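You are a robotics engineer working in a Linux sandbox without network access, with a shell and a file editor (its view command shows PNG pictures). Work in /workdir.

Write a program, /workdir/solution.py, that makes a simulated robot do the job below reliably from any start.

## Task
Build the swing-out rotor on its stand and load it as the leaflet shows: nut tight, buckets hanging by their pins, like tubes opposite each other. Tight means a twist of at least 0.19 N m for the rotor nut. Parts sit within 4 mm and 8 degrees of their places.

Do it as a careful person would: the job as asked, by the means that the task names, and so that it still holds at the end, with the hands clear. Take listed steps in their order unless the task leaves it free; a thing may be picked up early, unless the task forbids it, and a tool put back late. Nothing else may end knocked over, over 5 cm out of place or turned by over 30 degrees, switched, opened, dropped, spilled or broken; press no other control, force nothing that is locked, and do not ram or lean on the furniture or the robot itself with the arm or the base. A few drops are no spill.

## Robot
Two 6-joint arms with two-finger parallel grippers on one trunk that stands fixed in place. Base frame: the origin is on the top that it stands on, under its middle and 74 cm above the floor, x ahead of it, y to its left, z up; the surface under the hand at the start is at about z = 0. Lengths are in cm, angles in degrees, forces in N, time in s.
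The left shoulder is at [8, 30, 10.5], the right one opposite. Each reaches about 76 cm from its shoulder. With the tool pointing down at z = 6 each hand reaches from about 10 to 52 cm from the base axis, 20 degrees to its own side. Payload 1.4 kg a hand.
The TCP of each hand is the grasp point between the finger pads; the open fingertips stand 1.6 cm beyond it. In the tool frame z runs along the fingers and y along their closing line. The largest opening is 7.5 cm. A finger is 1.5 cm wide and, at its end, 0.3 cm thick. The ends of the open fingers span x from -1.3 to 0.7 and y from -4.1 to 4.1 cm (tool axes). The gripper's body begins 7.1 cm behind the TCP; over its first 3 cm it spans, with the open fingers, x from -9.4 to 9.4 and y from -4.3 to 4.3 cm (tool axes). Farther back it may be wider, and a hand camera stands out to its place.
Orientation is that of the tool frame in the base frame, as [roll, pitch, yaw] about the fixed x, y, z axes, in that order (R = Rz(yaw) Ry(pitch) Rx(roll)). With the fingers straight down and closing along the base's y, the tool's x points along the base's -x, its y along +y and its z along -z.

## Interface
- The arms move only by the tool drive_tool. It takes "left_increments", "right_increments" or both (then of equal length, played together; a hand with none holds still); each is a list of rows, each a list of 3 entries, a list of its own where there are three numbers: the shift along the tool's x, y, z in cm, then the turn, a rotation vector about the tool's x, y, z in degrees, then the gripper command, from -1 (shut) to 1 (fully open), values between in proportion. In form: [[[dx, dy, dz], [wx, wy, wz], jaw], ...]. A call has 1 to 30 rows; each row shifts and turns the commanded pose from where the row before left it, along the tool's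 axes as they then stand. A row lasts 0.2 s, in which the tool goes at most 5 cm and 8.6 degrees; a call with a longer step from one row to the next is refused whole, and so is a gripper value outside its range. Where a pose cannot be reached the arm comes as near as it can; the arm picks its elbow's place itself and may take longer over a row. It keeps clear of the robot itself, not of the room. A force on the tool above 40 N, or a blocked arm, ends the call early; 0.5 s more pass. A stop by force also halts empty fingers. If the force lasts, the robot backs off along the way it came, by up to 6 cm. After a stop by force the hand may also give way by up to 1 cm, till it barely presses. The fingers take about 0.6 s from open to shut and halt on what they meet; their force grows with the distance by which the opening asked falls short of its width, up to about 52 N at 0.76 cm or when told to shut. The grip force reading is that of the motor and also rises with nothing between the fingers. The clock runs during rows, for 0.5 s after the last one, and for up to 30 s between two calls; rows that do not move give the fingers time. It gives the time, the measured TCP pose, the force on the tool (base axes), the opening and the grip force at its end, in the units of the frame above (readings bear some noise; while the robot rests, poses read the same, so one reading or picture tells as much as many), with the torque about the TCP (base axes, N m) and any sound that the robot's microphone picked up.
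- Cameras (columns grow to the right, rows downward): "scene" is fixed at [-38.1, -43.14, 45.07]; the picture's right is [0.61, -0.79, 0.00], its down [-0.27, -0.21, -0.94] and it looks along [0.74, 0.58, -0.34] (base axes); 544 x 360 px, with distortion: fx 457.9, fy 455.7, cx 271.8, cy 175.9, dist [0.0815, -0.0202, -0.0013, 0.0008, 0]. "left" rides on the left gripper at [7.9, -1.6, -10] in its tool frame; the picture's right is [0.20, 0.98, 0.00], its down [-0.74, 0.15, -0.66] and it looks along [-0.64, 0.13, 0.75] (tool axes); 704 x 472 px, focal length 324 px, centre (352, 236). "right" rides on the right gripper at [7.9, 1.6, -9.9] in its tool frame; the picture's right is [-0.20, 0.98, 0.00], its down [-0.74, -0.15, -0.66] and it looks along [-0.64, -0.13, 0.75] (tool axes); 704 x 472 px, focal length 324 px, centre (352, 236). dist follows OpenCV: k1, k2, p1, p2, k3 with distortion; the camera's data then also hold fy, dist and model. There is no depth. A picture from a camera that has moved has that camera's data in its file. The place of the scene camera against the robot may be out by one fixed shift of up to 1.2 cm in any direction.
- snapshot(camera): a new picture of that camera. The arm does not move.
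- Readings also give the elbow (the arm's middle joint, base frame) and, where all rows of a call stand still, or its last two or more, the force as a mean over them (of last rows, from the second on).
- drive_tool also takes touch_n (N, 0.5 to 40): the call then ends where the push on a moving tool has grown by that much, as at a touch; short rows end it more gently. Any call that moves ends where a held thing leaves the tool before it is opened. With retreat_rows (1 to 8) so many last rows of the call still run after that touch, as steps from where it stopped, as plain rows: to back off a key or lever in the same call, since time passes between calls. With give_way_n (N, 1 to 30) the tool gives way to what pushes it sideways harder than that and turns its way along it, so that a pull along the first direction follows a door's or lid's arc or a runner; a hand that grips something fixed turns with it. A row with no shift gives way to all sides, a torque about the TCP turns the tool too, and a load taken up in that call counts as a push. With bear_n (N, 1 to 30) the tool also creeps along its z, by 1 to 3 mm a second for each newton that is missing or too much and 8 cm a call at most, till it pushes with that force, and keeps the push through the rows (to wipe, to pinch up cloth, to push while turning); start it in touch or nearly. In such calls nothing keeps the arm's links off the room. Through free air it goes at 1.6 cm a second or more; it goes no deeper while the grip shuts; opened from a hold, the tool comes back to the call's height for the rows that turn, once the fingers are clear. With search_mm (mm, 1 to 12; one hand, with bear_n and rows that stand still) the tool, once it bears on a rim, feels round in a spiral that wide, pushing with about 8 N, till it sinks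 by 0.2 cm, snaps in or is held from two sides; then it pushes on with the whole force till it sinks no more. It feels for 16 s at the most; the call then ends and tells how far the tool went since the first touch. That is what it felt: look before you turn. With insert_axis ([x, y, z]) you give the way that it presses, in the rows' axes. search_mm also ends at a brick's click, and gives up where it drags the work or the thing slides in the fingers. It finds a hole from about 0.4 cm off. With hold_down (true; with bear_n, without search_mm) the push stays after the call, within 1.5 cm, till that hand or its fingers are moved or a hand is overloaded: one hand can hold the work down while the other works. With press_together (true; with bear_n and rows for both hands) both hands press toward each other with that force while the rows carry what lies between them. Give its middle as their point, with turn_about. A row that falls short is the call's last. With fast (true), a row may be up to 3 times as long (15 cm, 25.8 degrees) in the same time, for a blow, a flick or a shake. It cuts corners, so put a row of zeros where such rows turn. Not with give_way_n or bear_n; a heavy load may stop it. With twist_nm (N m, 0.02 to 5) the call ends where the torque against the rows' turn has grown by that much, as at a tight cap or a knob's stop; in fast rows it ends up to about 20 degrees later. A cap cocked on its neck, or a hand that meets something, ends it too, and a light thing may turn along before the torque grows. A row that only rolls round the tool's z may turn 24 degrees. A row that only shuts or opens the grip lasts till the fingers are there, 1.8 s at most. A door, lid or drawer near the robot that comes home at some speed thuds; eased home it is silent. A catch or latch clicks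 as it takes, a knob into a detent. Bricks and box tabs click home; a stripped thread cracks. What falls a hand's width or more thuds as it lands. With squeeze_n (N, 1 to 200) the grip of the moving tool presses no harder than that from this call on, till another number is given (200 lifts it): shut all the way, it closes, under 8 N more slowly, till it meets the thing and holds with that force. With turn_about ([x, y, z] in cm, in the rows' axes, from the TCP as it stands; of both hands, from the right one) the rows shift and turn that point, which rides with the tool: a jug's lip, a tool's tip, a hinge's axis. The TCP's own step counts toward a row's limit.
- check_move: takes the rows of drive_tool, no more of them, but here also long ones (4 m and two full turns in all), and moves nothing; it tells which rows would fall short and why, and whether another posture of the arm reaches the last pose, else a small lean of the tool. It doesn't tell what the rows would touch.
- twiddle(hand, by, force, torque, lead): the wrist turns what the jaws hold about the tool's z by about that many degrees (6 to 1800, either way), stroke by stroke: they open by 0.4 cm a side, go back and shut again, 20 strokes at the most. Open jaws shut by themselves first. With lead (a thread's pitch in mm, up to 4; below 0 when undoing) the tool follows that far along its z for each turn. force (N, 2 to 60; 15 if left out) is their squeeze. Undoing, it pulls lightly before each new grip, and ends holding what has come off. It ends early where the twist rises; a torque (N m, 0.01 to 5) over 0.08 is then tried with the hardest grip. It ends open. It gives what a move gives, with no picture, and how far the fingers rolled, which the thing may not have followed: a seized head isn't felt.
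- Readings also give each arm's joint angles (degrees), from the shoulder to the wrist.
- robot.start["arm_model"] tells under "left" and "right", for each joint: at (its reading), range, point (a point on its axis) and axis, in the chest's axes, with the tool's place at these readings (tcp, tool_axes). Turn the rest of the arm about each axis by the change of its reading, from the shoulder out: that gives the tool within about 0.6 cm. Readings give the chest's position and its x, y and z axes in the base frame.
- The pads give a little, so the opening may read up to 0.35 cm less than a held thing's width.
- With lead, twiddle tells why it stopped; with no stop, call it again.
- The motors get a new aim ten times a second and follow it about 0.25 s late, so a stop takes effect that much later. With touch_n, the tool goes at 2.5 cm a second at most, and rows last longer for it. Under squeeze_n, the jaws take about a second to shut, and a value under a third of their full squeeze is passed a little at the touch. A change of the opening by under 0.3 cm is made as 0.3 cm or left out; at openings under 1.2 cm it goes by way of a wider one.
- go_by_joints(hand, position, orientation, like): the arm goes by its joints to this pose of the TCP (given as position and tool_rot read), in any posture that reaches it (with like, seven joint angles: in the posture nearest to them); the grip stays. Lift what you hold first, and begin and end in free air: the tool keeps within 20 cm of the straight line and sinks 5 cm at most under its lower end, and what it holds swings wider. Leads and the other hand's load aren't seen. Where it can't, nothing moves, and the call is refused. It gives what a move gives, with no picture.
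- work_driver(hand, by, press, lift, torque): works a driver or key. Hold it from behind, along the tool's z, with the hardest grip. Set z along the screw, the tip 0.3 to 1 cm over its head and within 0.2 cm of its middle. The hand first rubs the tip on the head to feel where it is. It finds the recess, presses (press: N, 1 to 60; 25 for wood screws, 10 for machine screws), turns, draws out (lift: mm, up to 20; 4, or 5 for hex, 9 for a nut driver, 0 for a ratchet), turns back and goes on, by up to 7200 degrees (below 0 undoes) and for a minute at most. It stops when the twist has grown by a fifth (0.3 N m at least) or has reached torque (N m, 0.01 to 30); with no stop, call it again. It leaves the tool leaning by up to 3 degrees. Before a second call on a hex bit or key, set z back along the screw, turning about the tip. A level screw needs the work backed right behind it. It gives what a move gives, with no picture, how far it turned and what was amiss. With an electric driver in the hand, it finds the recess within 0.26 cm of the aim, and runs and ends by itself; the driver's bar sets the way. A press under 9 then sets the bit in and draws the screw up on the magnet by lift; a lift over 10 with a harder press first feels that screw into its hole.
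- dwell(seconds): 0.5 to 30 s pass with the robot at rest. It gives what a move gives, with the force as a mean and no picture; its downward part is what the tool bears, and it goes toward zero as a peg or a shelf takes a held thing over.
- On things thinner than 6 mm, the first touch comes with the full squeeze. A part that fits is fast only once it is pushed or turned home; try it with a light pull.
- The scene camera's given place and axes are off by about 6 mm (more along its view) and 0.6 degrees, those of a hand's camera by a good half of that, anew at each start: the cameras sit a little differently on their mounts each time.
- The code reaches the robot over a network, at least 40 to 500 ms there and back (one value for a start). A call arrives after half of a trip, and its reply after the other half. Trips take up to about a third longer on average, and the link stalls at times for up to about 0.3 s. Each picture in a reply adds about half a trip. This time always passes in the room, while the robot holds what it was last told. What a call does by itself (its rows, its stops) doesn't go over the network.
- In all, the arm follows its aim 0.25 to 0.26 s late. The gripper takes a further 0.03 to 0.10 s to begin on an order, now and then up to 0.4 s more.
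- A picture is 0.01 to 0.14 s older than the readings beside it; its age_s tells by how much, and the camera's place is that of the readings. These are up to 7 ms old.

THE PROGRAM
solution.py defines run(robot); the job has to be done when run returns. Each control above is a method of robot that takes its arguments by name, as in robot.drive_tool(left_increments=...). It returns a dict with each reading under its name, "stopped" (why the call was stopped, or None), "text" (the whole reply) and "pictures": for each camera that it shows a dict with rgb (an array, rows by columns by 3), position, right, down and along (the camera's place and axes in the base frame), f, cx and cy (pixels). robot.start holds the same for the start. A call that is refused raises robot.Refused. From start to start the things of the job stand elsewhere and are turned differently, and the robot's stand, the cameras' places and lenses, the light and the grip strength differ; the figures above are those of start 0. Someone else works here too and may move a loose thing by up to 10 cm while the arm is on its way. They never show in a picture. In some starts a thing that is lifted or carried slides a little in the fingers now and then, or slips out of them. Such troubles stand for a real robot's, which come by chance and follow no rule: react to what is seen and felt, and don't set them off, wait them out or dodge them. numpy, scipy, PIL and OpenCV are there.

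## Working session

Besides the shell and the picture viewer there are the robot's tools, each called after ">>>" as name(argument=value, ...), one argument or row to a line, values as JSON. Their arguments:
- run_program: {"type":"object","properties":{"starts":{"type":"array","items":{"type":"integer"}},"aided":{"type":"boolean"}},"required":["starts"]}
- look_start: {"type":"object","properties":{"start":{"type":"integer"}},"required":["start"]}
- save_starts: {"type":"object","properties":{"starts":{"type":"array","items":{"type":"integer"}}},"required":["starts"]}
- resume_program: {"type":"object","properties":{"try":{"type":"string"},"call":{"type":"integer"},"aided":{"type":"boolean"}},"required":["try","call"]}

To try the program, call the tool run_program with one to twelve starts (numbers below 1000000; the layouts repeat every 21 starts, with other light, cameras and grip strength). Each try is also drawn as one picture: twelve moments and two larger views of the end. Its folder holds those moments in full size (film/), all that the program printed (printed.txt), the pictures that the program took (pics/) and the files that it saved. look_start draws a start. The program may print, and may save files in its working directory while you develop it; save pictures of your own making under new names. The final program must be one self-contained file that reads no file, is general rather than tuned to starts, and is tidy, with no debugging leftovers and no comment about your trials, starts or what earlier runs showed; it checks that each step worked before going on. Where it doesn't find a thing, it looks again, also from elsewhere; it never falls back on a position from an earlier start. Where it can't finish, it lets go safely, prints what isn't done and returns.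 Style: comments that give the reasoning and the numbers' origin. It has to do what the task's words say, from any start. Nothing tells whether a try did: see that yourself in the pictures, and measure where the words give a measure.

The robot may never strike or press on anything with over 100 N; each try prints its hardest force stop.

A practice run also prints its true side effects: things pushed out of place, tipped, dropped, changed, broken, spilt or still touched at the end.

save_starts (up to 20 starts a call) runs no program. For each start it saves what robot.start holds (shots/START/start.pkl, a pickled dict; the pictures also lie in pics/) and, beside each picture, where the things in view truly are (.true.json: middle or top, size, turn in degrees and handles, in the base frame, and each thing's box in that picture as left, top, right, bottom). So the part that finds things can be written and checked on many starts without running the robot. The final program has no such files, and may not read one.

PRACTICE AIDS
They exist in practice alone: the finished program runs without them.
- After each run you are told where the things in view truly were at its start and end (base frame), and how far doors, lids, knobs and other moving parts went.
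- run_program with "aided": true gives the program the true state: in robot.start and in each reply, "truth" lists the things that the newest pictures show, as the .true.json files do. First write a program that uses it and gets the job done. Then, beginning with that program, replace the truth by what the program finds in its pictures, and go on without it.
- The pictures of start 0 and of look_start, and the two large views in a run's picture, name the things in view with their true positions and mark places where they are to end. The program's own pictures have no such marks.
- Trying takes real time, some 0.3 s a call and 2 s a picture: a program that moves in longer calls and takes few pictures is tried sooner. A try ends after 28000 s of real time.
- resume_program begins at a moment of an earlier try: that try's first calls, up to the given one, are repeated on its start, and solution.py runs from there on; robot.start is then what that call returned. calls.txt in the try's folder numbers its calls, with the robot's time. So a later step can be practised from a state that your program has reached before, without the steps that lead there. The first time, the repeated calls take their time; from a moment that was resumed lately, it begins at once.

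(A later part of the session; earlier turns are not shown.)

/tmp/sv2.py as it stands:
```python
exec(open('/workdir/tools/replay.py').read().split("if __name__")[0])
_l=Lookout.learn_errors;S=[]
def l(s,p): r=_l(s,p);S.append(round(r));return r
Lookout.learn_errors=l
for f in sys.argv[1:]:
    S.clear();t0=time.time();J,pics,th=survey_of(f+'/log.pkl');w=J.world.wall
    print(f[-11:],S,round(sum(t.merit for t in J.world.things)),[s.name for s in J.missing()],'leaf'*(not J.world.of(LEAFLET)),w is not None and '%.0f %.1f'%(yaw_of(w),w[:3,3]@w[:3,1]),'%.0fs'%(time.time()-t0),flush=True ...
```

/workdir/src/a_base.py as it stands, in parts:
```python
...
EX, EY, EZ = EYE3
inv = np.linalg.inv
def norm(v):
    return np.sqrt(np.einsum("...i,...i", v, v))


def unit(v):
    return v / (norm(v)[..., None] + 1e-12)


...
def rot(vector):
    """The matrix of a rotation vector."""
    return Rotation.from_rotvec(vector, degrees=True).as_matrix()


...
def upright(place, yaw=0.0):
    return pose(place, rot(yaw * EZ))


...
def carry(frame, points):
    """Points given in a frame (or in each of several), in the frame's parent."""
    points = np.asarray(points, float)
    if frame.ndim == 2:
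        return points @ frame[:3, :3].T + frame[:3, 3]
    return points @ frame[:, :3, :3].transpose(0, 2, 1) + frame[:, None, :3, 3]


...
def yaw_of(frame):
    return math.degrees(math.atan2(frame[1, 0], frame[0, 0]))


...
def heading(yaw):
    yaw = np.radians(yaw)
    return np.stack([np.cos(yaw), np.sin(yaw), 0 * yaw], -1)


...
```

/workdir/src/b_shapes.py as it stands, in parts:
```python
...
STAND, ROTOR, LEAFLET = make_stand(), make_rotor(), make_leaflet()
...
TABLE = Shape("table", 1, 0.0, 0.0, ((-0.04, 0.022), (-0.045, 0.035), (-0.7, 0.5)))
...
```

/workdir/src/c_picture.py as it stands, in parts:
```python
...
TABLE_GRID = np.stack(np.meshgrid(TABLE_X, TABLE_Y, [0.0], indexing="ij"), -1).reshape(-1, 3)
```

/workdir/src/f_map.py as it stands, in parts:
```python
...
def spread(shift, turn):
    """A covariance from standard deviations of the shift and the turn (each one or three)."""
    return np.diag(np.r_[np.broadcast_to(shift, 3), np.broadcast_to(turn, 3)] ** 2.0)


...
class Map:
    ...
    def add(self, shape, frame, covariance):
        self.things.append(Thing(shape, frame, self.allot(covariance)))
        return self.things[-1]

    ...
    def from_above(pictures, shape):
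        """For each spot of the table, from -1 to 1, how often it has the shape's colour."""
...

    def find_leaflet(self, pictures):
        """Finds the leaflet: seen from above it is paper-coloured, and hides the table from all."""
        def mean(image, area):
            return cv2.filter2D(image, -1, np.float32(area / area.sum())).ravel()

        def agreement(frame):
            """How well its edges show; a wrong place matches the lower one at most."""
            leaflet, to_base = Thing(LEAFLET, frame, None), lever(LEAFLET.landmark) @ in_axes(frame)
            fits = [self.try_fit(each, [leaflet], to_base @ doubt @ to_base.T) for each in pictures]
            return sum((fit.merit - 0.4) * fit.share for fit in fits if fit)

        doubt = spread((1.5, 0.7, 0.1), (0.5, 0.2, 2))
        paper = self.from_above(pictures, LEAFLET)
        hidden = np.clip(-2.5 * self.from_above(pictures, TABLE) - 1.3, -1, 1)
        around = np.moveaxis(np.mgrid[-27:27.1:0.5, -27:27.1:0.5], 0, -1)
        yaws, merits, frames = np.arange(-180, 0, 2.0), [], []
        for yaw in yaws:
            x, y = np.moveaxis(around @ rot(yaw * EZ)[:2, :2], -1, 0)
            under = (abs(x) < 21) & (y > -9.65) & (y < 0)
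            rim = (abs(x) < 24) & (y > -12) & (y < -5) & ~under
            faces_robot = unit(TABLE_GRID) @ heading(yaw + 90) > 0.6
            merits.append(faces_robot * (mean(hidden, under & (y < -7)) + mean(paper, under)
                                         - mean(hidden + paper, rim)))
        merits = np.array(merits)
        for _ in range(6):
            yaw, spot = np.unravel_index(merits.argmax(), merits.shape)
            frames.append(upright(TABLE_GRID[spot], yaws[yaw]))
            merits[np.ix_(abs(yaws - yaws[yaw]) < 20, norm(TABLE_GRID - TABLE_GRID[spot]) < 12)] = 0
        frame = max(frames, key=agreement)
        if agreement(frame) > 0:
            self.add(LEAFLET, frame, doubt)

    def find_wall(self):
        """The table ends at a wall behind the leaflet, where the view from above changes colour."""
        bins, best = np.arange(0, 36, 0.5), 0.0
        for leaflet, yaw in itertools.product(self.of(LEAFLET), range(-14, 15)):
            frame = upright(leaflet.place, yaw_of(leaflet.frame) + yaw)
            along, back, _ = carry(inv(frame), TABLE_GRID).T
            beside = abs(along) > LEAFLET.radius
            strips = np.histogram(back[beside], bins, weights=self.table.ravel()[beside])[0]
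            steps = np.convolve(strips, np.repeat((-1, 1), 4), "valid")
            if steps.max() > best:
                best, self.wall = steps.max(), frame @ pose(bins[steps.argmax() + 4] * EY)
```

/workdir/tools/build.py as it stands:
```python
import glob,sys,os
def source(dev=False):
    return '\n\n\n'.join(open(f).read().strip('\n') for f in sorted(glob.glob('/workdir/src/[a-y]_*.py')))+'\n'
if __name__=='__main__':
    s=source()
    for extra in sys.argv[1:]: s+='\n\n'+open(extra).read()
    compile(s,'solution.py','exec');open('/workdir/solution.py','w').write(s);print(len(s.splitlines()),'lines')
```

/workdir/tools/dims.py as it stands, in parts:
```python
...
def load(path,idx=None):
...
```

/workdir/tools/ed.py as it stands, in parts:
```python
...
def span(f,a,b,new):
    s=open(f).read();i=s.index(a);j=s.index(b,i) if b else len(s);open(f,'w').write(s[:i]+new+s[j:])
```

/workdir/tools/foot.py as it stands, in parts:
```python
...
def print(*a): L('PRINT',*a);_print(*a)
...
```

```bash
cd /workdir && cat /tmp/lf2.py | head -40; cat src/h_plan.py
```

```text
exec(open('/workdir/tools/replay.py').read().split("if __name__")[0])
def prepared(f):
    def mf(s,pics):
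        er,cov,cams,tints=pickle.load(open('/tmp/lf_%s.pkl'%f,'rb'));s.world=Map(s.arms);s.world.cover=cov
        for h,e,t in zip(s.arms,er,tints): h.errors=e;h.eye.table_tint=t
        for p in pics[:13]: s.world.begin(p)
    Lookout.map_from=mf;J,pics,_=survey_of('runs/'+f+'/log.pkl');return J,pics[:13]
if __name__=='__main__':
  ims=[]
  for f in sorted(glob.glob('/tmp/lf_*.pkl'))[-12:]:
    J,pics=prepared(f[8:-4]);m=J.world.from_above(pics,LEAFLET)
    im=np.dstack([((m+1)*127).astype(np.uint8)]*3)[::-1,::-1].copy();cv2.putText(im,f[-6:-4],(5,20),0,0.7,(255,255,0),2);ims.append(im)
  mont(ims,'/workdir/pics/a.png',cols=4,scale=1.2)
# ---------------------------------------------------------------------------- planning

# Balls that fill a finger, as (x, distance outward from the pad, z, radius), and the hand behind.
FINGER_BALLS = np.array([(x, out, z, radius) for xs, out, z, radius in (
    ((-0.5, 0.35), 0.1, 1.2, 0.3), ((-1.2, -0.4, 0.35), 0.15, 0.3, 0.42),
    ((-2.0, -0.9, 0.2), 0.25, -1.0, 0.6), ((-3.1, -1.6, 0.0), 0.5, -2.5, 0.85),
    ((-5.2, -2.8, -0.3), 0.85, -4.2, 1.2), ((-7.5, -4.2, -0.7), 1.3, -6.1, 1.55)) for x in xs])
BODY_BALLS = np.array([(x, y, -9.0, 2.4) for x in (-7.2, -4.4, -1.6) for y in (-2.4, 2.4)]
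                      + [(-4.4, 0, -13, 3.5), (-4.4, 0, -17, 3.8), (-8, 0, -17, 3.5), (3, 0, -12, 2)])
PAD = np.array([-0.1, 0, 0.9])  # the point of the pads that is set on a part's axis
ARM_FOOT = Shape("foot", 2, 5.6, 14.5).drum(5.6, 0, 14.5)
MAST = Shape("mast", 1, 10.0, 70.0).drum(5.2, 0, 10).box((-10, -3, 0), (1.5, 3, 70))
MAST_PLACE = (-2, 0, 0)  # the robot's camera mast, between the arms
YAWS, PITCHES = np.arange(0, 360, 10.0), np.arange(-12, 73, 6.0)
LYING_PITCHES = np.arange(-42, 49, 6.0)
PARKED = (55, 21, 22, 0, 18)
SLACK = 1.5  # by this much the fingers open wider than a part


def mirrored(arm, posture):
    """A posture of the left arm, as Planner.posture() gives it, for either arm."""
    return np.array(posture, float) * (1 if arm.side == "left" else (-1, 1, 1, -1, 1))


def grips_on(shape, frame):
    """Tool poses that hold a part by its head, for each of YAWS (from its own) and PITCHES.

    If it lies: with its head ahead of the hand or behind it, for each of LYING_PITCHES.
    """
    axis = frame[:3, 2]
    if lies(frame):
        axes = hand_axes(math.degrees(math.atan2(axis[1], axis[0])) + np.c_[[0, 180]], LYING_PITCHES)
    else:
        axes = hand_axes(yaw_of(frame) + YAWS[:, None], PITCHES)
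    dip = (axis @ axes @ (PAD - FINGER_OUTLINE[1:4]).T).max(-1)
    pad = frame[:3, 3] + np.multiply.outer(GRIPS[shape].floor + dip, axis)
    return pose(pad - axes @ PAD, axes)


def over_turns(merits, period):
    """For each of YAWS, the best merit among the turns that leave a part looking the same."""
    return np.max([np.roll(merits, k, 0) for k in range(0, len(YAWS), int(period // 10) or 1)], 0)


def load_balls(thing):
    """Balls that fill a held part, in the tool frame."""
    shape = thing.shape
    if shape is ROTOR:
        middles, radius = np.r_[ring(7, 0.6, 8), ring(4.2, 0.6, 8), ring(1.5, 0.6, 4)], 1.2
    else:
        radius = shape.radius + 0.5 * (shape is BUCKET)
        lowest = min(0.8 * radius, shape.height / 2)
        middles = np.outer(np.arange(lowest, shape.height, radius), EZ)
    return np.c_[carry(thing.local, middles), np.full(len(middles), radius)]


class Planner:
    """Judges poses by reach and by room, and finds ways between them."""

    def __init__(self):
        self.world = None
        self.random = np.random.default_rng(0)

    def balls(self, arm, tools, gap, load=None):
        """Middles and radii of the balls that fill the arm: hand and load first, then links."""
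        fingers = [(FINGER_BALLS + (0, gap / 2, 0, 0)) * (1, side, 1, 1) for side in (1, -1)]
        camera = [*arm.eye.mount[:3, 3] - 0.5 * arm.eye.mount[:3, 2], 2.3]
        own = np.vstack([*fingers, BODY_BALLS, camera, *([load_balls(load)] if load else [])])
        joints = arm.linkage.solve(tools)[1]
        links = [joints[:, k] + share * (joints[:, k + 1] - joints[:, k])
                 for k in (1, 2) for share in (0.4, 0.6, 0.8, 1.0)]
        return (np.concatenate([carry(tools, own[:, :3]), np.stack(links, 1)], 1),
                np.r_[own[:, 3], [4.2] * len(links)])

    def room(self, arm, tools, gap, load=None, skip=()):
        """For each tool pose, the least distance of arm and load from everything else."""
        middles, radii = self.balls(arm, tools, gap, load)
        hand = np.arange(len(radii)) < len(radii) - 8
        apart = np.minimum(middles[..., 2] - radii, 4.0)
        apart[:, :2 * len(FINGER_BALLS)] += 1.0  # the fingers are meant to come near the table
        if self.world.wall is not None:
            apart = np.minimum(apart, -carry(inv(self.world.wall), middles)[..., 1] - radii - 1)
        other = next(each for each in self.world.hands if each is not arm)
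        # Each solid with the balls that must clear it, and a margin. The leaflet's place is known
        # less well, and the robot refuses to come within some centimetres of its other arm.
        solids = [(thing.shape, thing.frame, True, 0.6 * (thing.shape is LEAFLET))
                  for thing in self.world.things if thing not in skip and thing is not arm.load]
        solids += [(MAST, pose(MAST_PLACE), True, 0.0),
                   (ARM_FOOT, pose(other.linkage.base * (1, 1, 0)), True, 2.0),
                   (ARM_FOOT, pose(arm.linkage.base * (1, 1, 0)), hand, 0.0)]
        for shape, frame, which, margin in solids:
            reach = math.hypot(shape.radius, shape.height / 2) + radii + margin + 2
            near = which & (norm(middles - carry(frame, shape.middle)) < reach)
            if near.any():
                distance = shape.distance(carry(inv(frame), middles[near]))
                distance -= np.broadcast_to(radii, near.shape)[near] + margin
                apart[near] = np.minimum(apart[near], distance)
        # One arm moves at a time, while the other is parked.
        other_middles, other_radii = self.balls(other, self.parking(other)[None], 0.0)
        big = other_radii > 1.1
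        for middle, radius in zip(other_middles[0, big], other_radii[big]):
            if norm(tools[:, :3, 3] - middle).min() < 35:
                apart = np.minimum(apart, norm(middles - middle) - radii - radius - 4)
        # The hand's camera stands out toward the arm's own links.
        camera = 2 * len(FINGER_BALLS) + len(BODY_BALLS)
        own = norm(middles[:, ~hand] - middles[:, camera, None]).min(1) - 6.0
        own = np.minimum(own, ARM_FOOT.distance(middles[:, camera] - arm.linkage.base * (1, 1, 0)) - 3.3)
        return np.minimum(apart.min(1), own)

    def leeway(self, arm, tools):
        return arm.linkage.leeway(arm.to_read(tools, 1))[0]

    def merit(self, arm, tools, lift, gap, skip):
        """How good each pose is to work at and to leave upward; -inf where it will not do."""
        shape, tools = tools.shape[:-2], tools.reshape(-1, 4, 4)
        leeway = np.minimum(self.leeway(arm, tools), self.leeway(arm, raised(tools, lift)))
        level = abs(tools[:, 2, 1]) < 0.15  # ways are planned for a level closing line
        room = np.where(level & (leeway > 1.5), 4.0, -1.0)
        for height in (0, 1.2, *np.arange(3, lift, 2.5), lift):
            fit = room > 0.3
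            if fit.any():
                room[fit] = np.minimum(room[fit], self.room(arm, raised(tools[fit], height), gap,
                                                            skip=skip))
        outward = unit((tools[:, :3, 3] - arm.linkage.base) * (1, 1, 0))
        askew = np.degrees(np.arccos(np.clip((np.cross(tools[:, :3, 1], EZ) * outward).sum(1), -1, 1)))
        pitch = np.degrees(np.arccos(np.clip(-tools[:, 2, 2], -1, 1)))
        # A steep hand sees a seat best, and one in line with its arm moves most truly.
        merit = (2 * np.minimum(room, 1.6) + 0.3 * np.minimum(leeway, 6) - (askew / 70) ** 2
                 - (pitch / 28) ** 2)
        return np.where(room > 0.3, merit, -np.inf).reshape(shape)

    @staticmethod
    def posture(arm, tool):
        """Bearing, distance, height, yaw from the bearing and pitch: the terms of a way."""
        x, y, _ = tool[:3, 3] - arm.linkage.base
        bearing, (yaw, pitch) = math.degrees(math.atan2(y, x)), hand_angles(tool)
        return np.array([bearing, math.hypot(x, y), tool[2, 3], wrap(yaw - bearing), pitch])

    @staticmethod
    def tools_at(arm, postures):
        bearing, out, height, yaw, pitch = np.array(postures, float).T
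        places = arm.linkage.base * (1, 1, 0) + out[:, None] * heading(bearing)
        return pose(places + np.outer(height, EZ), hand_axes(bearing + yaw, pitch))

    def parking(self, arm):
        return self.tools_at(arm, [mirrored(arm, PARKED)])[0]

    @staticmethod
    def leg(start, end):
        """Postures from one to another, a row of at most 2.5 cm and 6 degrees apart."""
        change = end - start
        length = norm(change[:3] * (math.radians(max(start[1], end[1])), 1, 1))
        turn = math.hypot(max(abs(change[0] + change[3]), abs(change[3])), change[4])
        count = int(max(length / 2.5, turn / 6)) + 1
        return start + np.outer(np.arange(1, count + 1) / count, change)

    def route(self, arm, goal, gap):
        """Tool poses that lead to the goal: straight if possible, else higher and farther in."""
        ends = np.array([arm.true(), goal])
        start, end = (self.posture(arm, tool) for tool in ends)
        end_room = self.room(arm, ends, gap, arm.load) - 0.15
        least_leeway = min(1.5, self.leeway(arm, ends).min() - 0.5)

        def free(legs):
            tools = self.tools_at(arm, np.vstack(legs))
            away = norm(tools[:, None, :3, 3] - ends[:, :3, 3])
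            needed = np.minimum((end_room + 0.25 * away).min(1), 1.4)
            good = self.leeway(arm, tools) > least_leeway
            if good.any():
                good[good] = self.room(arm, tools[good], gap, arm.load) > needed[good]
            return [part.all() for part in np.split(good, np.cumsum([len(leg) for leg in legs])[:-1])]

        def grown(paths, count):
            """These paths, and more that go on to a further stop in free air, mostly up and in."""
            stems = [paths[k] for k in self.random.integers(len(paths), size=count)]
            last = np.array([stem[-1] for stem in stems])
            rise, back, unwind, tip = self.random.random((4, count)) ** np.c_[[0.8, 2.5, 2, 2]]
            _, out, height, yaw, pitch = last.T
            tried = last + np.c_[0 * out, back * (20 - out), rise * np.maximum(4, 30 - height),
                                 -unwind * yaw, tip * (38 - pitch)]
            if len(paths) > 1 or count > 12:  # the easy ways have failed, so feel round nearer by
                tried += (last - tried) * self.random.random((count, 1)) ** 2
                tried += self.random.normal(0, (5, 3, 0.5, 5, 5), (count, 5))
            fine = free([self.leg(*pair) for pair in zip(last, tried)])
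            return paths + [[*stem, stop] for stem, stop, good in zip(stems, tried, fine) if good]

        def along(path):
            return np.vstack([self.leg(*pair) for pair in zip(path, path[1:])])

        outs, backs = [[start]], [[end]]
        for count in (12, 40, 80, 160, 160, None):
            pairs = list(itertools.product(outs, backs))
            pairs = [pairs[k] for k in self.random.permutation(len(pairs))[:170]]
            fine = free([self.leg(out[-1], back[-1]) for out, back in pairs])
            ways = [along(out + back[::-1]) for out, back in itertools.compress(pairs, fine)]
            if ways:
                return [*self.tools_at(arm, min(ways, key=len))[:-1], goal]
            if count:
                outs, backs = grown(outs, count), grown(backs, count)
        raise NoWay(f"no free way for the {arm.side} arm")
```

```bash
cd /workdir && cat src/c_picture.py
```

```text
# ---------------------------------------------------------------------------- pictures

PIXEL_NOISE = 0.4  # of one edge sample; generous, as neighbours err alike
Fit = collections.namedtuple("Fit", "step info pull quality share count surprise merit")


def camera_pose(data):
    axes = np.array([data["right"], data["down"], data["along"]]).T
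    return pose(data["position"], Rotation.from_matrix(axes).as_matrix())


def pick_pixels(image, pixels, interpolation=cv2.INTER_LINEAR, beyond=None):
    """The image's values at pixels of any array shape."""
    flat = np.clip(pixels, -9, 9000).astype(np.float32).reshape(-1, 2)
    grid = np.resize(flat, (len(flat) // 512 + 1, 512, 2))  # remap() takes no long rows
    border = cv2.BORDER_REPLICATE if beyond is None else cv2.BORDER_CONSTANT
    values = cv2.remap(image, grid, None, interpolation, None, border, beyond or 0)
    return values.reshape(-1, *image.shape[2:])[:len(flat)].reshape(pixels.shape[:-1]
                                                                    + image.shape[2:])


class Picture:
    """A hand camera's picture, with the means to measure parts in it."""

    def __init__(self, data, hand):
        self.hand, self.eye, self.gap = hand, hand.eye, hand.gap
        self.focal, self.centre = data["f"], np.array([data["cx"], data["cy"]]) - 0.5
        self.read = camera_pose(data) @ inv(self.eye.given_mount)
        self.camera = None  # its true pose, as the map has it
        rgb = np.asarray(data["rgb"], np.float32)
        if np.any(data.get("dist", 0)):
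            lens = np.array([[self.focal, 0, self.centre[0]], [0, self.focal, self.centre[1]], EZ])
            rgb = cv2.undistort(rgb, lens, np.array(data["dist"], float))
        self.size = np.array(rgb.shape[1::-1])
        # The root evens out the grain between dark and bright parts.
        self.image = cv2.GaussianBlur(np.sqrt(rgb * 255), (0, 0), 0.7)
        smooth = cv2.GaussianBlur(self.image, (0, 0), 1.0)
        slopes = np.stack([cv2.Sobel(smooth, -1, k, 1 - k, scale=1 / 8) for k in (1, 0)], -1)
        strongest = (slopes ** 2).sum(-1).argmax(-1)
        self.slope = np.take_along_axis(slopes, strongest[..., None, None], 2)[:, :, 0]
        self.grain = max(1.5, 4 * float(np.median(norm(self.slope[::4, ::4]))))
        light = np.log(cv2.GaussianBlur(rgb, (0, 0), 1.2) + 4)
        self.tone = np.dstack([light[..., 0] - light[..., 1], light[..., 2] - light[..., 1],
                               light[..., 1]])
        self.table_tone = None
        self.colours = {}
        self.mask = np.zeros(self.size[::-1], np.uint8)

    def project(self, points, camera=None):
        camera = self.camera if camera is None else camera
        local = (points - camera[:3, 3]) @ camera[:3, :3]
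        return local[..., :2] / np.maximum(local[..., 2:], 0.05) * self.focal + self.centre

    def mask_hand(self):
        """Marks the pixels that the hand itself covers."""
        mask = np.zeros(self.size[::-1], np.uint8)
        solids = [s for solid in FINGER_SOLIDS for s in on_fingers(solid, self.gap)]
        for solid in [*solids, list(itertools.product((-9, 0.3), (-4.4, 4.4), (-7.2, -10.5)))]:
            pixels = np.clip(self.project(np.array(solid), self.eye.mount), -4000, 4000)
            cv2.fillConvexPoly(mask, cv2.convexHull(pixels.round().astype(np.int32)), 1)
        self.mask = cv2.dilate(mask, np.ones((9, 9), np.uint8))
        self.mask[:3] = self.mask[-3:] = self.mask[:, :3] = self.mask[:, -3:] = 1

    def shows(self, pixels):
        return pick_pixels(self.mask, pixels, cv2.INTER_NEAREST, beyond=1) == 0

    def greenest(self):
        """The tint of the greener of the bright pixels: the table's, if it is in view."""
        tones = self.tone[::6, ::6][self.mask[::6, ::6] == 0]
        tones = tones[tones[:, 2] > np.percentile(tones[:, 2], 90) - 0.45]
        green = tones[:, 0] + tones[:, 1]
        return np.median(tones[green <= np.percentile(green, 15) + 0.04, :2], 0)

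    def expose(self):
        """A camera's colour cast stays, while its exposure changes from picture to picture."""
        tones = self.tone[::6, ::6][self.mask[::6, ::6] == 0]
        table = norm(tones[:, :2] - self.eye.table_tint) < 0.025
        light = np.median(tones[table, 2]) if table.mean() > 0.03 else np.percentile(tones[:, 2], 70)
        self.table_tone = np.r_[self.eye.table_tint, light]

    def colour(self, shape):
        """From 0 to 1, how much each pixel has the shape's colour; NaN where the hand is."""
        if shape not in self.colours:
            low, high = np.array(shape.colour, np.float32).T
            tone = self.tone - self.table_tone.astype(np.float32)
            within = np.minimum(tone - low, high - tone) / np.float32([0.02, 0.02, 0.1])
            within = np.minimum(np.minimum(within[..., 0], within[..., 1]), within[..., 2])
            self.colours[shape] = np.where(self.mask, np.nan, np.clip(within + 0.5, 0, 1))
        return self.colours[shape]

    def share_of(self, shape, frames, probes):
        """For each pose: the share of these points that has the shape's colour, if half show."""
        values = pick_pixels(self.colour(shape), self.project(carry(frames, probes)),
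                             cv2.INTER_NEAREST, beyond=math.nan)
        shown = np.isfinite(values).sum(-1)
        return np.where(shown > 0.45 * len(probes), np.nansum(values, -1) / (shown + 1e-9), np.nan)

    def colour_match(self, shape, frames):
        """For each pose: how much more of its colour is inside the outline than around it."""
        return self.share_of(shape, frames, shape.inside) - self.share_of(shape, frames, shape.outside)

    def outline(self, shape, frame, others=(), keyed=True):
        """The edge samples in view, some 3 pixels apart, and how many an unhidden part has."""
        eye = self.camera[:3, 3]
        own_eye = carry(inv(frame), eye)
        stride = 3 * norm(own_eye - shape.landmark) / self.focal / shape.spacing
        edges = shape.edges(own_eye)
        edges = edges[np.unique(np.arange(0, len(edges), max(stride, 1)).astype(int))]
        edges = edges[~shape.hides(edges[:, :3], own_eye, -0.025) & (edges[:, 6] <= keyed)]
        points = carry(frame, edges[:, :3])
        seen = self.shows(self.project(points))
        for other, other_frame in others:
            back = inv(other_frame)
            seen[seen] = ~other.hides(carry(back, points[seen]), carry(back, eye), 0.06)
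        return edges[seen], len(edges)

    def sides(self, shape, edges, frame):
        """For each edge sample, whether the part shows on the side of its normal and on the other."""
        eye = carry(inv(frame), self.camera[:3, 3])
        way = edges[:, :3] - eye
        aside = 1.5 * norm(way)[:, None] / self.focal * unit(np.cross(way, edges[:, 3:6]))
        return np.c_[tuple(shape.hides(eye + 3 * (way + side * aside), eye, 0) for side in (1, -1))]

    def linearise(self, edges, frame, pivot):
        """Pixels and normals of edge samples, and how a step of the part moves them across."""
        points = carry(frame, edges[:, :3])
        pixels = self.project(points)
        along = unit(self.project(points + 0.01 * edges[:, 3:6] @ frame[:3, :3].T) - pixels)
        normals = along[:, ::-1] * (-1, 1)
        depth = np.maximum((points - self.camera[:3, 3]) @ self.camera[:3, 2], 1)
        push = np.c_[self.focal * normals, -(normals * (pixels - self.centre)).sum(1)]
        push = push @ self.camera[:3, :3].T / depth[:, None]
        return pixels, normals, np.c_[push, np.radians(np.cross(points - pivot, push))]

    def find_edges(self, pixels, normals, reach):
        """Offset along the normal and strength of the edge that best matches each sample."""
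        offsets = np.arange(-reach - 1, reach + 1.01, 0.5)
        line = pixels[:, None] + offsets[:, None] * normals[:, None]
        aside = 1.2 * normals[:, None, ::-1] * (-1, 1)
        profile = pick_pixels(self.image, np.array([line - aside, line, line + aside]),
                              cv2.INTER_CUBIC).mean(0)
        slope = np.sqrt(((profile[:, 2:] - profile[:, :-2]) ** 2).mean(2))
        before, here, after, offsets = slope[:, :-2], slope[:, 1:-1], slope[:, 2:], offsets[2:-2]
        here_is_peak = (here >= before) & (here > after) & (here > self.grain)
        merit = here_is_peak * np.sqrt(here) * np.exp(-0.5 * (offsets / (0.6 * reach)) ** 2)
        exact = offsets + 0.25 * (before - after) / np.minimum(before - 2 * here + after, -1e-6)
        best = np.arange(len(pixels)), merit.argmax(1)
        return exact[best] * here_is_peak[best], here[best] * here_is_peak[best]

    def best_shift(self, pixels, normals, reach):
        """The shift in the picture that lays the samples on the most edges."""
        steps = np.arange(-reach, reach + 1, 2.0)
        shifts = np.stack(np.meshgrid(steps, steps), -1).reshape(-1, 2)
        few = slice(None, None, len(pixels) // 150 + 1)
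        slopes = pick_pixels(self.slope, pixels[few] + shifts[:, None])
        across = abs((slopes * normals[few]).sum(-1))
        lengthwise = abs((slopes * normals[few, ::-1] * (-1, 1)).sum(-1))
        merit = np.clip(across - lengthwise, 0, 3 * self.grain).mean(1)
        return shifts[(merit * np.exp(-0.15 * (norm(shifts) / reach) ** 2)).argmax()]

    def outlines(self, parts, motion, rough):
        """The edge samples of several parts that are moved as one, where they are before it.

        Also tells their sides(), and the share of all samples that is in view.
        """
        found, hidden = [], 0
        for shape, frame, others, keyed in parts:
            others = [(other, motion @ other_frame) for other, other_frame in others]
            edges, count = self.outline(shape, motion @ frame, others, keyed)
            hidden += count - len(edges)
            sides = self.sides(shape, edges, motion @ frame)
            edges = np.c_[carry(frame, edges[:, :3]), edges[:, 3:6] @ frame[:3, :3].T, sides]
            # Inner edges are faint and would catch on the outline while the pose is rough.
            outer = ~sides.all(1)
            few = rough and outer.sum() > len(outer) / 4 and shape not in (ROTOR, *TUBES)
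            found.append(edges[outer] if few else edges)
        edges = np.vstack(found)
        return edges, edges[:, 6:], len(edges) / max(len(edges) + hidden, 1)

    def colour_across(self, shape, pixels, normals, sides):
        """From -1 to 1, how well the shape's colour keeps to its own sides of these edge samples."""
        beside = pixels[:, None] + np.c_[[2.5, -2.5]] * normals[:, None]
        tint = pick_pixels(self.colour(shape), beside, cv2.INTER_NEAREST, beyond=math.nan)
        return (np.nansum((tint - 0.5) * (2 * sides - 1), 1) * sides.any(1)).mean()

    def fit(self, parts, pivot, spread, start=None):
        """Fits parts to the edges as one body, from a pose whose error has this covariance.

        Each part is given as shape, pose, what may hide it, and whether its turn is known. The
        result's step about the pivot leads to the fitted pose; info and pull are the normal
        equations of the picture alone. None means that too little is in view.
        """
        prior = inv(spread + 1e-6 * np.eye(6))
        step = np.zeros(6) if start is None else start
        for stage, reach in enumerate((0, 6, 4, 3, 2, 2)):
            motion = nudged(np.eye(4), step, pivot)
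            if stage in (0, 1, 3):
                edges, sides, share = self.outlines(parts, motion, stage < 3)
                if len(edges) < 16:
                    return None
            pixels, normals, moves = self.linearise(edges, motion, pivot + step[:3])
            if reach:
                offsets, strength = self.find_edges(pixels, normals, reach)
            else:
                doubt = math.sqrt(np.percentile(((moves @ spread) * moves).sum(1), 90))
                if doubt < 1.5:
                    continue
                far = min(3 * doubt // 2 * 2, 50 if start is None else 10)
                offsets = normals @ self.best_shift(pixels, normals, far)
                strength = np.full(len(edges), 0.3 * self.grain)
            offsets = offsets + moves @ step
            centre = start if start is not None and stage < 2 else np.zeros(6)
            for _ in range(4):  # reweighted least squares, so that stray edges lose their say
                miss = offsets - moves @ step
                weight = np.minimum(strength / (4 * self.grain), 1) / PIXEL_NOISE ** 2
                weight = weight / (1 + (miss / (0.25 * reach)) ** 2) if reach else weight
                info, pull = (moves.T * weight) @ moves, (moves.T * weight) @ offsets
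                step = np.linalg.solve(info + prior, pull + prior @ centre)
        matched = (strength > 0) & (abs(offsets - moves @ step) < 0.8)
        quality = np.average(matched, weights=2 - sides.all(1))
        # Like edges lie side by side on these parts; strength and colour tell the right ones.
        merit = 0.3 * quality + 0.7 * np.mean(matched * np.minimum(strength / (5 * self.grain), 1))
        if len(parts) == 1 and parts[0][0] in PARTS:
            merit += 0.35 * self.colour_across(parts[0][0], pixels, normals, sides)
        surprise = step @ prior @ step
        return Fit(step, info, pull, quality, share, len(edges), surprise, merit - surprise / 200)

    def find_turn(self, shape, frame, others):
        """The turn at which the pins or the square shaft match; None where it is not clear."""
        turns = np.arange(0, shape.period, 2.5)
        merits = np.zeros(len(turns))
        for k, turn in enumerate(turns):
            turned = frame @ upright((0, 0, 0), turn)
            edges = self.outline(shape, turned, others)[0]
            edges = edges[edges[:, 6] > 0]
            if len(edges):
                offsets, strength = self.find_edges(*self.linearise(edges, turned, EZ)[:2], 2)
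                merits[k] = np.sum(np.minimum(strength / (3 * self.grain), 1)
                                   * np.exp(-(offsets / 0.9) ** 2) - 0.25)
        best = merits.argmax()
        rival = merits[abs(wrap(turns - turns[best], shape.period)) > 14].max()
        return turns[best] if merits[best] > max(3, 1.4 * rival + 1) else None


class Eye:
    """A hand camera's place on its gripper, which the open fingers' outline tells."""

    # The mounts are off by some 3 mm and 0.3 degrees.
    SPREAD = np.diag([0.35, 0.35, 0.35, 0.35, 0.35, 0.35]) ** 2

    def __init__(self, data, tool):
        self.given_mount = self.mount = inv(tool) @ camera_pose(data)
        self.info, self.pull = inv(self.SPREAD), np.zeros(6)
        self.table_tint = None

    def calibrate(self, picture):
        picture.camera = self.given_mount
        shift = lever(-self.given_mount[:3, 3])
        fit = picture.fit([(FINGERS, np.eye(4), (), True)], np.zeros(3), shift @ self.SPREAD @ shift.T)
        if fit and fit.quality > 0.5:
            self.info, self.pull = self.info + shift.T @ fit.info @ shift, self.pull + shift.T @ fit.pull
            step = shift @ np.linalg.solve(self.info, self.pull)
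            self.mount = inv(nudged(np.eye(4), step, np.zeros(3))) @ self.given_mount


# The part of the table where the job's things may stand, in steps of 0.5 cm.
TABLE_X, TABLE_Y = np.arange(-12, 85, 0.5), np.arange(-58, 80, 0.5)
TABLE_GRID = np.stack(np.meshgrid(TABLE_X, TABLE_Y, [0.0], indexing="ij"), -1).reshape(-1, 3)
```

```bash
cd /workdir && cat > /tmp/lf5.py <<'E'
import os
exec(open('/tmp/lf2.py').read().split("if __name__=='__main__':\n  ims")[0])
D=pickle.load(open('/tmp/lfmaps.pkl','rb'))
around=np.moveaxis(np.mgrid[-27:27.1:0.5,-27:27.1:0.5],0,-1)
for k,(paper,table) in list(D.items())[int(sys.argv[1])::2]:
    M=[];yaws=np.arange(-180,0,2.0)
    hidden=np.clip(-table*2.5-1.3,-1,1)
    for yaw in yaws:
        x,y=np.moveaxis(around@rot(yaw*EZ)[:2,:2],-1,0)
        def mean(im,strip): return cv2.filter2D(im,-1,np.float32(strip/strip.sum())).ravel()
        under=(abs(x)<21)&(y>-9.65)&(y<0)
        rim=(abs(x)<24)&(y>-12)&(y<-5)&~under
        m=mean(hidden,under&(y<-7))+mean(paper,under)-mean(hidden+paper,rim)
        M.append(m*(unit(TABLE_GRID)@heading(yaw+90)>0.68))
    M=np.array(M);i,j=np.unravel_index(M.argmax(),M.shape)
    far=(norm(TABLE_GRID-TABLE_GRID[j])>12)[None]|(abs(yaws-yaws[i])>25)[:,None]
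    i2,j2=np.unravel_index((M*far).argmax(),M.shape)
    d=pickle.load(open('tools/tab/tab%d.pkl'%(int(k.split('start')[1])%21),'rb'));lf=[t for t in d[list(d)[1]] if t[0]=='leaflet'][0][1]
    print(k[-7:],'%.2f'%M.max(),TABLE_GRID[j][:2],yaws[i],carry(inv(lf),TABLE_GRID[j])[:2].round(1),round(yaws[i]-yaw_of(lf)),'rival %.2f'%M[far].max(),TABLE_GRID[j2][:2],yaws[i2])
E
(python3 /tmp/lf5.py 0 > /tmp/o0 & python3 /tmp/lf5.py 1 > /tmp/o1; wait); cat /tmp/o0 /tmp/o1
```

```text
start33 2.66 [62.   8.5] -88.0 [ 1.1 -0.1] 0 rival 2.12 [84.5 79.5] -90.0
start35 2.15 [60.5 18.5] -88.0 [-0.1  0.2] 1 rival 2.01 [ 55.5 -55. ] -180.0
start37 2.76 [67.  20.5] -90.0 [-0.8  0.1] -1 rival 2.22 [67. 33.] -90.0
start39 2.60 [65.5 21.5] -98.0 [-0.5  0. ] 0 rival 1.82 [64.   9.5] -96.0
_start0 3.10 [63.  23.5] -96.0 [ 0.4 -0. ] 1 rival 2.08 [64.5 35.5] -98.0
_start2 2.69 [55.  24.5] -84.0 [0.1 0.4] -2 rival 2.05 [81.5 77.5] -90.0
_start4 2.12 [66.  3.] -98.0 [-2.2 -0.4] -2 rival 1.71 [67.5 15. ] -98.0
_start6 2.89 [65.5 16.5] -94.0 [0.2 0.1] 0 rival 2.05 [64.5  4.5] -94.0
start50 3.13 [63.5 -1.5] -128.0 [0.6 0.5] 1 rival 2.14 [71.  8.] -130.0
start52 2.71 [67.5  6.5] -92.0 [-1.5  0.4] 0 rival 2.13 [68.  18.5] -92.0
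start54 2.70 [62.   9.5] -90.0 [ 0.1 -0.1] -2 rival 1.99 [62. 23.] -90.0
start56 2.17 [61.  17.5] -88.0 [0.9 0.7] 1 rival 2.12 [ 55.5 -56. ] -180.0
start58 2.78 [67.  20.5] -90.0 [-0.8  0.1] -1 rival 2.16 [67. 33.] -90.0
start60 2.51 [65.5 21.5] -98.0 [-0.5  0. ] 0 rival 1.76 [64.   9.5] -96.0
start34 2.67 [67.5 17. ] -96.0 [-0.5  0.5] -2 rival 2.07 [69. 29.] -98.0
start36 2.90 [67.5 29.5] -88.0 [-1.6 -0.2] -1 rival 2.08 [68.  17.5] -88.0
start38 2.48 [63.  15.5] -94.0 [-0.8 -0.1] -1 rival 2.00 [64.  27.5] -94.0
start40 2.47 [61.5 12.5] -82.0 [ 0.3 -0.4] 1 rival 1.86 [63.   0.5] -82.0
_start1 2.37 [68.   1.5] -92.0 [ 0.  -0.2] 0 rival 1.94 [68.5 13.5] -94.0
_start3 2.87 [61.  25.5] -86.0 [-0.4 -0.4] 0 rival 2.12 [62.  13.5] -86.0
_start5 2.86 [64.5  4. ] -84.0 [-1.2 -0.5] 1 rival 2.14 [63.5 16.5] -86.0
start49 2.42 [59.  11.5] -84.0 [-2.2 -0.2] 0 rival 1.98 [60.5 -1. ] -84.0
start51 2.56 [64.5 14. ] -92.0 [-0.5 -0.2] 0 rival 1.80 [65.  27.5] -92.0
start53 2.79 [ 57.5 -17. ] -134.0 [-0.2 -0.5] 0 rival 1.90 [ 49.  -25.5] -134.0
start55 2.75 [66.5 16.5] -94.0 [ 0.  -0.5] 0 rival 2.11 [67.5 28.5] -94.0
start57 2.89 [68. 29.] -88.0 [-1.1  0.3] -1 rival 2.06 [68.  16.5] -90.0
start59 1.78 [64. 11.] -92.0 [3.7 1.1] 1 rival 1.62 [42.5  0.5] -80.0
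```

```bash
cd /workdir && cp -r src old/src_0103_0900 && python3 - <<'E'
exec(open('/workdir/tools/ed.py').read())
span('f_map.py','    def find_leaflet(self, pictures):','    def find_wall(self):','''    def find_leaflet(self, pictures):
        """Finds the leaflet: seen from above it is paper-coloured, and hides the table from all."""
        def mean(image, area):
            return cv2.filter2D(image, -1, np.float32(area / area.sum())).ravel()

        paper = self.from_above(pictures, LEAFLET)
        hidden = np.clip(-2.5 * self.from_above(pictures, TABLE) - 1.3, -1, 1)
        around = np.moveaxis(np.mgrid[-27:27.1:0.5, -27:27.1:0.5], 0, -1)
        yaws, merits = np.arange(-150, -29, 2.0), []
        for yaw in yaws:
            x, y = np.moveaxis(around @ rot(yaw * EZ)[:2, :2], -1, 0)
            under = (abs(x) < 21) & (y > -9.65) & (y < 0)
            rim = (abs(x) < 24) & (y > -12) & (y < -5) & ~under
            # It stands beyond the work and faces the robot, unlike the edges of shadows and table.
            legible = (abs(norm(TABLE_GRID) - 70) < 18) & (unit(TABLE_GRID) @ heading(yaw + 90) > 0.68)
            merits.append(legible * (mean(hidden, under & (y < -7)) + mean(paper, under)
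                                     - mean(hidden + paper, rim)))
        yaw, spot = np.unravel_index(np.argmax(merits), np.shape(merits))
        if np.max(merits) > 1:  # of 4 at best
            self.add(LEAFLET, upright(TABLE_GRID[spot], yaws[yaw]),
                     spread((1.5, 0.7, 0.1), (0.5, 0.2, 2)))

''')
E
cat tools/ed.py; sed -n '/def find_leaflet/,$p' src/f_map.py | tail -18; python3 tools/build.py tools/foot.py; (python3 /tmp/sv2.py runs/031_start59 > /tmp/o0 & python3 /tmp/sv2.py runs/031_start56 > /tmp/o1; wait); cat /tmp/o0 /tmp/o1
```

```text
def sub(f,a,b,n=1):
    s=open(f).read();assert s.count(a)>=1,(f,a);open(f,'w').write(s.replace(a,b,n))
def span(f,a,b,new):
    s=open(f).read();i=s.index(a);j=s.index(b,i) if b else len(s);open(f,'w').write(s[:i]+new+s[j:])
            yaw, spot = np.unravel_index(merits.argmax(), merits.shape)
            frames.append(upright(TABLE_GRID[spot], yaws[yaw]))
            merits[np.ix_(abs(yaws - yaws[yaw]) < 20, norm(TABLE_GRID - TABLE_GRID[spot]) < 12)] = 0
        frame = max(frames, key=agreement)
        if agreement(frame) > 0:
            self.add(LEAFLET, frame, doubt)

    def find_wall(self):
        """The table ends at a wall behind the leaflet, where the view from above changes colour."""
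        bins, best = np.arange(0, 36, 0.5), 0.0
        for leaflet, yaw in itertools.product(self.of(LEAFLET), range(-14, 15)):
            frame = upright(leaflet.place, yaw_of(leaflet.frame) + yaw)
            along, back, _ = carry(inv(frame), TABLE_GRID).T
            beside = abs(along) > LEAFLET.radius
            strips = np.histogram(back[beside], bins, weights=self.table.ravel()[beside])[0]
            steps = np.convolve(strips, np.repeat((-1, 1), 4), "valid")
            if steps.max() > best:
                best, self.wall = steps.max(), frame @ pose(bins[steps.argmax() + 4] * EY)
2508 lines
031_start59 [29, 29, 30, 29] 95 []  -89 81.0 29s
031_start56 [44, 45, 41, 45] 118 []  167 45.8 33sTraceback (most recent call last):
  File "<stdin>", line 2, in <module>
  File "<string>", line 4, in span
FileNotFoundError: [Errno 2] No such file or directory: 'f_map.py'
```

```bash
cd /workdir && cat tools/foot.py; cat tools/at.sh tools/bl.py tools/show.py tools/sum.sh tools/res.sh
```

```text
import glob,pickle,time,traceback,functools
DEV=dict(stop=None)
NAME={'rotor stand':'stand','swing bucket':'bucket','tube sleeve':'sleeve','thick washer':'washer','rotor nut':'nut'}
np.set_printoptions(suppress=True,linewidth=200,precision=2)
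_f=open('dev.txt','a');N=dict(calls=0,pics=0,depth=0,t=0)
import builtins
def L(*a): builtins.print('%4d'%N['calls'],' '*N['depth'],*a,file=_f,flush=True)
def _d(x):
    if isinstance(x,Arm): return x.side[0].upper()
    if isinstance(x,Thing): return '%s%s'%(x.shape.name,x.place.round(1))
    if isinstance(x,Seat): return 'seat(%s %s)'%(x.parent.shape.name if x.parent else 'table',x.frame[:3,3].round(1))
    if isinstance(x,Shape): return x.name
    if isinstance(x,np.ndarray): return str(x[:3,3].round(1)) if x.shape==(4,4) else str(x.round(2)) if x.size<8 else '..'
    if isinstance(x,(list,tuple)): return '('+','.join(map(_d,x))+')' if len(x)<7 else '..'
    return '%.2f'%x if isinstance(x,float) else str(x)
def trace(cls,name,post=None):
    f=getattr(cls,name,None)
    if f is None: return
    def g(self,*a,**k):
        N['depth']+=1;t=time.process_time()
        try: r=f(self,*a,**k)
        except Trouble as e: N['depth']-=1;L(name,*map(_d,a),'!!',e);raise
        N['depth']-=1;L(name,*(map(_d,a) if name not in('sight','lower','insert','bring') else ()),'->',_d(r) if r is not None else '',post(self,*a) if post else '',*(['%.1fs'%(time.process_time()-t)] if time.process_time()-t>2 else []));return r
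    setattr(cls,name,g)
def _post(self,arm,*a): return 'posture %s'%Planner.posture(arm,arm.true()).round(0)
for n in 'plan inspect insert let_go survey tighten stroke_for recover search check review'.split(): trace(Job,n)
trace(Job,'pick',lambda s,arm,*a:'gap %.2f %s'%(arm.gap,_post(s,arm)));trace(Job,'bring',_post)
def _rel(s,arm,seat,*a):
    m=step_between(seat.frame,arm.load.frame,arm.load.place);return 'rel %s tilt %.1f twist %.1f F %s'%(m[:3].round(2),tilt_of(arm.load.frame),wrap(m[5],arm.load.shape.period or 1e-3),arm.reply[arm.side+'_contact_force'])
for n in 'sight lower'.split(): trace(Job,n,_rel)
_arr,_run=Arm.arrive,Arm.run;TR=[]
def arun(self,*a,**k): _run(self,*a,**k);TR.append(self.true())
def arrive(self,goal,pivot,*a,**k):
    TR.clear()
    try: _arr(self,goal,pivot,*a,**k)
    finally: L('arrive z%.1f'%pivot[2],*[(10*step_between(t,goal,pivot)[:3]).round(1) for t in TR],'rot %.1f'%norm(step_between(TR[-1],goal,pivot)[3:]) if TR else '')
Arm.arrive,Arm.run=arrive,arun
_wig=Job.wiggle
def wig(self,arm,*a): L('before wiggle h %.2f aim-read %.2f'%(self.height_over(arm,self.target),arm.aim[2,3]-arm.read[2,3]),arm.reply[arm.side+'_contact_force']);return _wig(arm,*a)
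Job.wiggle=wig
NOTES=[];FITS=[];_try,_mea,_upd=Map.try_fit,Map.measure,Map.update
def tryf(self,*a): f=_try(self,*a);FITS.append([f,False]);return f
def upd(self,rows,info,pull):
    for f in FITS: f[1]=f[1] or (f[0] is not None and f[0].info is info)
    _upd(self,rows,info,pull)
def mea(self,p,ts,*a):
    FITS.clear();r=_mea(self,p,ts,*a)
    NOTES.extend((ts,f,k>0) for k,(f,used) in enumerate(FITS) if f is not None and (k==0 or used));del NOTES[:-200];return r
Map.try_fit,Map.measure,Map.update=tryf,mea,upd
class P(pickle.Pickler):
    def persistent_id(s,o): return ('S',o.name) if isinstance(o,Shape) else ('C',o.__name__) if isinstance(o,type) and globals().get(o.__name__) is o else ('N',0) if isinstance(o,Proxy) else None
_look=Lookout.look;_snap=Lookout.snapshot
def snap(self,arm):
    global PIC;PIC=_snap(self,arm);return PIC
Lookout.snapshot=snap
def look(self,arm,*wanted):
    P(open('before%03d.pkl'%N['pics'],'wb')).dump((self.world,arm,wanted,self.last_seen))
    NOTES.clear();before=set(self.world.things);r=_look(self,arm,*wanted)
    out=['%s%s q%.2f s%.2f x%.0f'%('*'*lo,ts[0].shape.name[:3] if len(ts)==1 else 'G%d'%len(ts),f.quality,f.share,f.surprise) for ts,f,lo in NOTES if lo or (len(ts)==1 and ts[0] in wanted[:2]) or f.share>0.5 and(f.quality<0.5)]
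    ch=['%s%s'%('+' if t not in before else '-',_d(t)) for t in before^set(self.world.things)]
    L('look#%d'%(N['pics']-1),arm.side[0],''.join('?' if x is None else 'T' if x else 'F' for x in r),' | '.join(out),*ch)
    p=PIC;pickle.dump(dict(data=N['data'],camera=p.camera,f=p.focal,mount=arm.eye.mount,gap=p.gap,things=[(t.shape.name,t.frame,t.turn_known,t in wanted) for t in self.world.things],truth=N.get('truth')),open('look%03d.pkl'%(N['pics']-1),'wb'))
    return r
Lookout.look=look
_play=Arm.play
def play(self,*a,**k):
    r=_play(self,*a,**k)
    if r: L('STOP',r,self.reply[self.side+'_ft_torque'],self.reply[self.side+'_contact_force'],'gap',self.gap,[l for l in self.reply['text'].split('\n') if 'reach' in l])
    return r
Arm.play=play
class Proxy:
    def __init__(s,robot): s.r=robot;s.start=robot.start;s.Refused=robot.Refused;s.log=[];s.survey=True
    def __getattr__(s,n):
        f=getattr(s.r,n)
        def g(**k):
            r=f(**k);N['calls']+=1
            for k2 in r:
                if 'sound' in k2 or 'hear' in k2: L('SOUND',k2,r[k2])
            if n=='snapshot':
                N['truth']=r.get('truth');N['data']={a:b for a,b in r['pictures'][k['camera']].items() if a!='rgb'};cv2.imwrite('p%03d.png'%N['pics'],r['pictures'][k['camera']]['rgb'][...,::-1]);N['pics']+=1
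                if s.survey: r['cam']=k['camera'];r['gap']=[a for a in s.job.arms if a.side==k['camera']][0].gap;s.log.append(r)
            return r
        return g
def save_state(job):
    P(open('state%04d.pkl'%N['calls'],'wb')).dump(job)
def load_state(path,robot):
    class U(pickle.Unpickler):
        def persistent_load(s,k): return robot if k[0]=='N' else globals()[k[1]] if k[0]=='C' else [v for v in globals().values() if isinstance(v,Shape) and v.name==k[1]][0]
    job=U(open(path,'rb')).load();job.robot=robot;N['calls']=int(path[-8:-4])
    for a in job.arms: a.robot=robot
    for t in job.world.things: t.__dict__.setdefault('failed',[])
    return job
_adv=Job.advance
def advance(self):
    save_state(self);L('=== state saved');return _adv(self)
Job.advance=advance
_survey=Job.survey
def survey(self):
    try: _survey(self)
    finally:
        if self.robot.survey: pickle.dump((self.robot.start,self.robot.log),open('log.pkl','wb'));self.robot.survey=False;self.robot.log=[]
    L(' '.join('%s/%.0f'%(_d(t),t.merit)+('y%.0f'%yaw_of(t.frame) if t.shape.period and t.turn_known else '') for t in self.world.things),[s.name for s in self.missing()])
    L([a.errors[:6].round(1) for a in self.arms])
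Job.survey=survey
trace(Job,'nut_height',lambda s,arm,n:'')
_run_all=run;_init=Job.__init__
def init(self,robot): robot.job=self;_init(self,robot)
Job.__init__=init
def main(robot): _run_all(robot)
_print=builtins.print
def print(*a): L('PRINT',*a);_print(*a)
def resumed(path,robot):
    job=robot.job=load_state(glob.glob('/workdir/runs/'+path.split('/')[0]+'*')[0]+'/state%04d.pkl'%int(path.split('/')[1]),robot);robot.survey=False;return job
def go_on(job):
    try: job.work()
    except Stuck as e: print('Stuck',e)
    job.leave()
def run(robot):
    try: main(Proxy(robot))
    except (Exception,SystemExit) as e:
        L(traceback.format_exc()[-600:] if not isinstance(e,(Trouble,Stuck)) else e);print('EXC',repr(e))
    L('cpu %.0f'%time.process_time(),'pics',N['pics'])
#!/bin/bash
# at.sh RUN FROM TO
cd /workdir; awk -v a=$2 -v b=$3 '$1+0>=a && $1+0<=b' runs/$1/dev.txt | grep -v -e 'search (' -e '=== state' -e 'fit_one' -e 'insert ->' ${4:+-e "$4"} | cut -c1-${W:-190}
exec(open('/workdir/tools/st.py').read())
def before(run,n):
    """world, arm, wanted, picture of look n, as they were before it"""
    run=glob.glob('/workdir/runs/%s*'%run)[0]
    w,a,wanted,ls=load(run+'/before%03d.pkl'%n)
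    d=pickle.load(open(run+'/look%03d.pkl'%n,'rb'))['data'];d['rgb']=cv2.imread(run+'/p%03d.png'%n)[...,::-1].copy()
    p=Picture(d,a);p.rgb=d['rgb'];return w,a,wanted,p
# usage: show.py RUN n1 n2 ... [-s scale] : looks with the map's outlines drawn in
import sys;exec(open('/workdir/tools/env.py').read())
a=sys.argv[1:];opt={}
while len(a)>2 and a[-2].startswith('-'): opt[a[-2]]=a[-1];a=a[:-2]
run=glob.glob('/workdir/runs/%s*'%a[0])[0];sc=float(opt.get('-s',1));crop=int(opt.get('-c',0))
SH={v.name:v for v in list(globals().values()) if isinstance(v,Shape)}
class H: pass
ims=[]
for n in a[1:]:
    rgb=cv2.imread(run+'/p%03d.png'%int(n))[...,::-1].copy()
    try: d=pickle.load(open(run+'/look%03d.pkl'%int(n),'rb'))
    except Exception: ims.append(cv2.resize(rgb,None,fx=sc,fy=sc)[::-1,::-1]);continue
    h=H();h.eye=H();h.eye.mount=h.eye.given_mount=d['mount'];h.gap=d['gap']
    p=Picture(dict(f=d.get('f',324),cx=352,cy=236,right=EX,down=EY,along=EZ,position=(0,0,0),rgb=rgb),h);p.camera=d['camera'];p.mask_hand()
    im=cv2.resize(rgb,None,fx=sc,fy=sc,interpolation=cv2.INTER_CUBIC);mid=[]
    for i,(name,fr,tk,w) in enumerate(d['things']):
        if name=='rack' and '-r' not in opt: continue
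        e,_=p.outline(SH[name],fr,[(SH[o[0]],o[1]) for j,o in enumerate(d['things']) if j!=i],tk) if name!='rack' else (np.array([(x,y,z) for x in(-9,9) for y in(-3.1,3.1) for z in np.linspace(0,7,30)]),0)
        uv=(p.project(carry(fr,e[:,:3]))+0.5)*sc
        if w and not mid and len(uv): mid=[uv.mean(0)]
        if '-n' not in opt:
          for u in uv[::int(opt.get('-e',1))]: cv2.circle(im,(int(u[0]),int(u[1])),0 if sc<2.5 else 1,(0,255,0) if w else (255,0,255),-1)
    if crop:
        c=mid[0] if mid else np.array([300,300])*sc;x,y=np.clip(c-crop/2,0,np.array(im.shape[1::-1])-crop).astype(int);im=im[y:y+crop,x:x+crop]
    im=np.ascontiguousarray(im[::-1,::-1]);cv2.putText(im,n,(4,16),0,0.6,(255,255,0),2);ims.append(im)
cols=int(opt.get('-w',max(1,min(len(ims),1500//ims[0].shape[1]))))
while len(ims)%cols: ims.append(0*ims[0])
cv2.imwrite('/workdir/pics/show.png',np.vstack([np.hstack(ims[i:i+cols]) for i in range(0,len(ims),cols)])[...,::-1])
#!/bin/bash
# sum.sh N [lines]: troubles of the newest N runs
cd /workdir; for d in $(ls -d runs/* | tail -${1:-1}); do echo "== $d $(grep -c 'let_go.*->' $d/dev.txt) put; $(tail -1 $d/dev.txt)"; grep -e PRINT -e STOP -e SOUND -e Error -e ' check ' -e 'look#.* [+-][a-z]' $d/dev.txt | sed 's/; the commanded pose is now the measured one//; s/\(look#[0-9]* .\) .* x[0-9]* \([+-][a-z]\)/\1 \2/; s/PRINT //' | tr -s ' ' | cut -c1-${W:-170} | head -${2:-14}; done
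#!/bin/bash
# res.sh RUN CALL [most troubles]: build a program that goes on from a saved state
cd /workdir; cat > /tmp/exp.py <<X
SPARE_ROUNDS=${3:-14}
def main(robot): go_on(resumed('$1/$2',robot))
X
python3 tools/build.py tools/foot.py /tmp/exp.py
```

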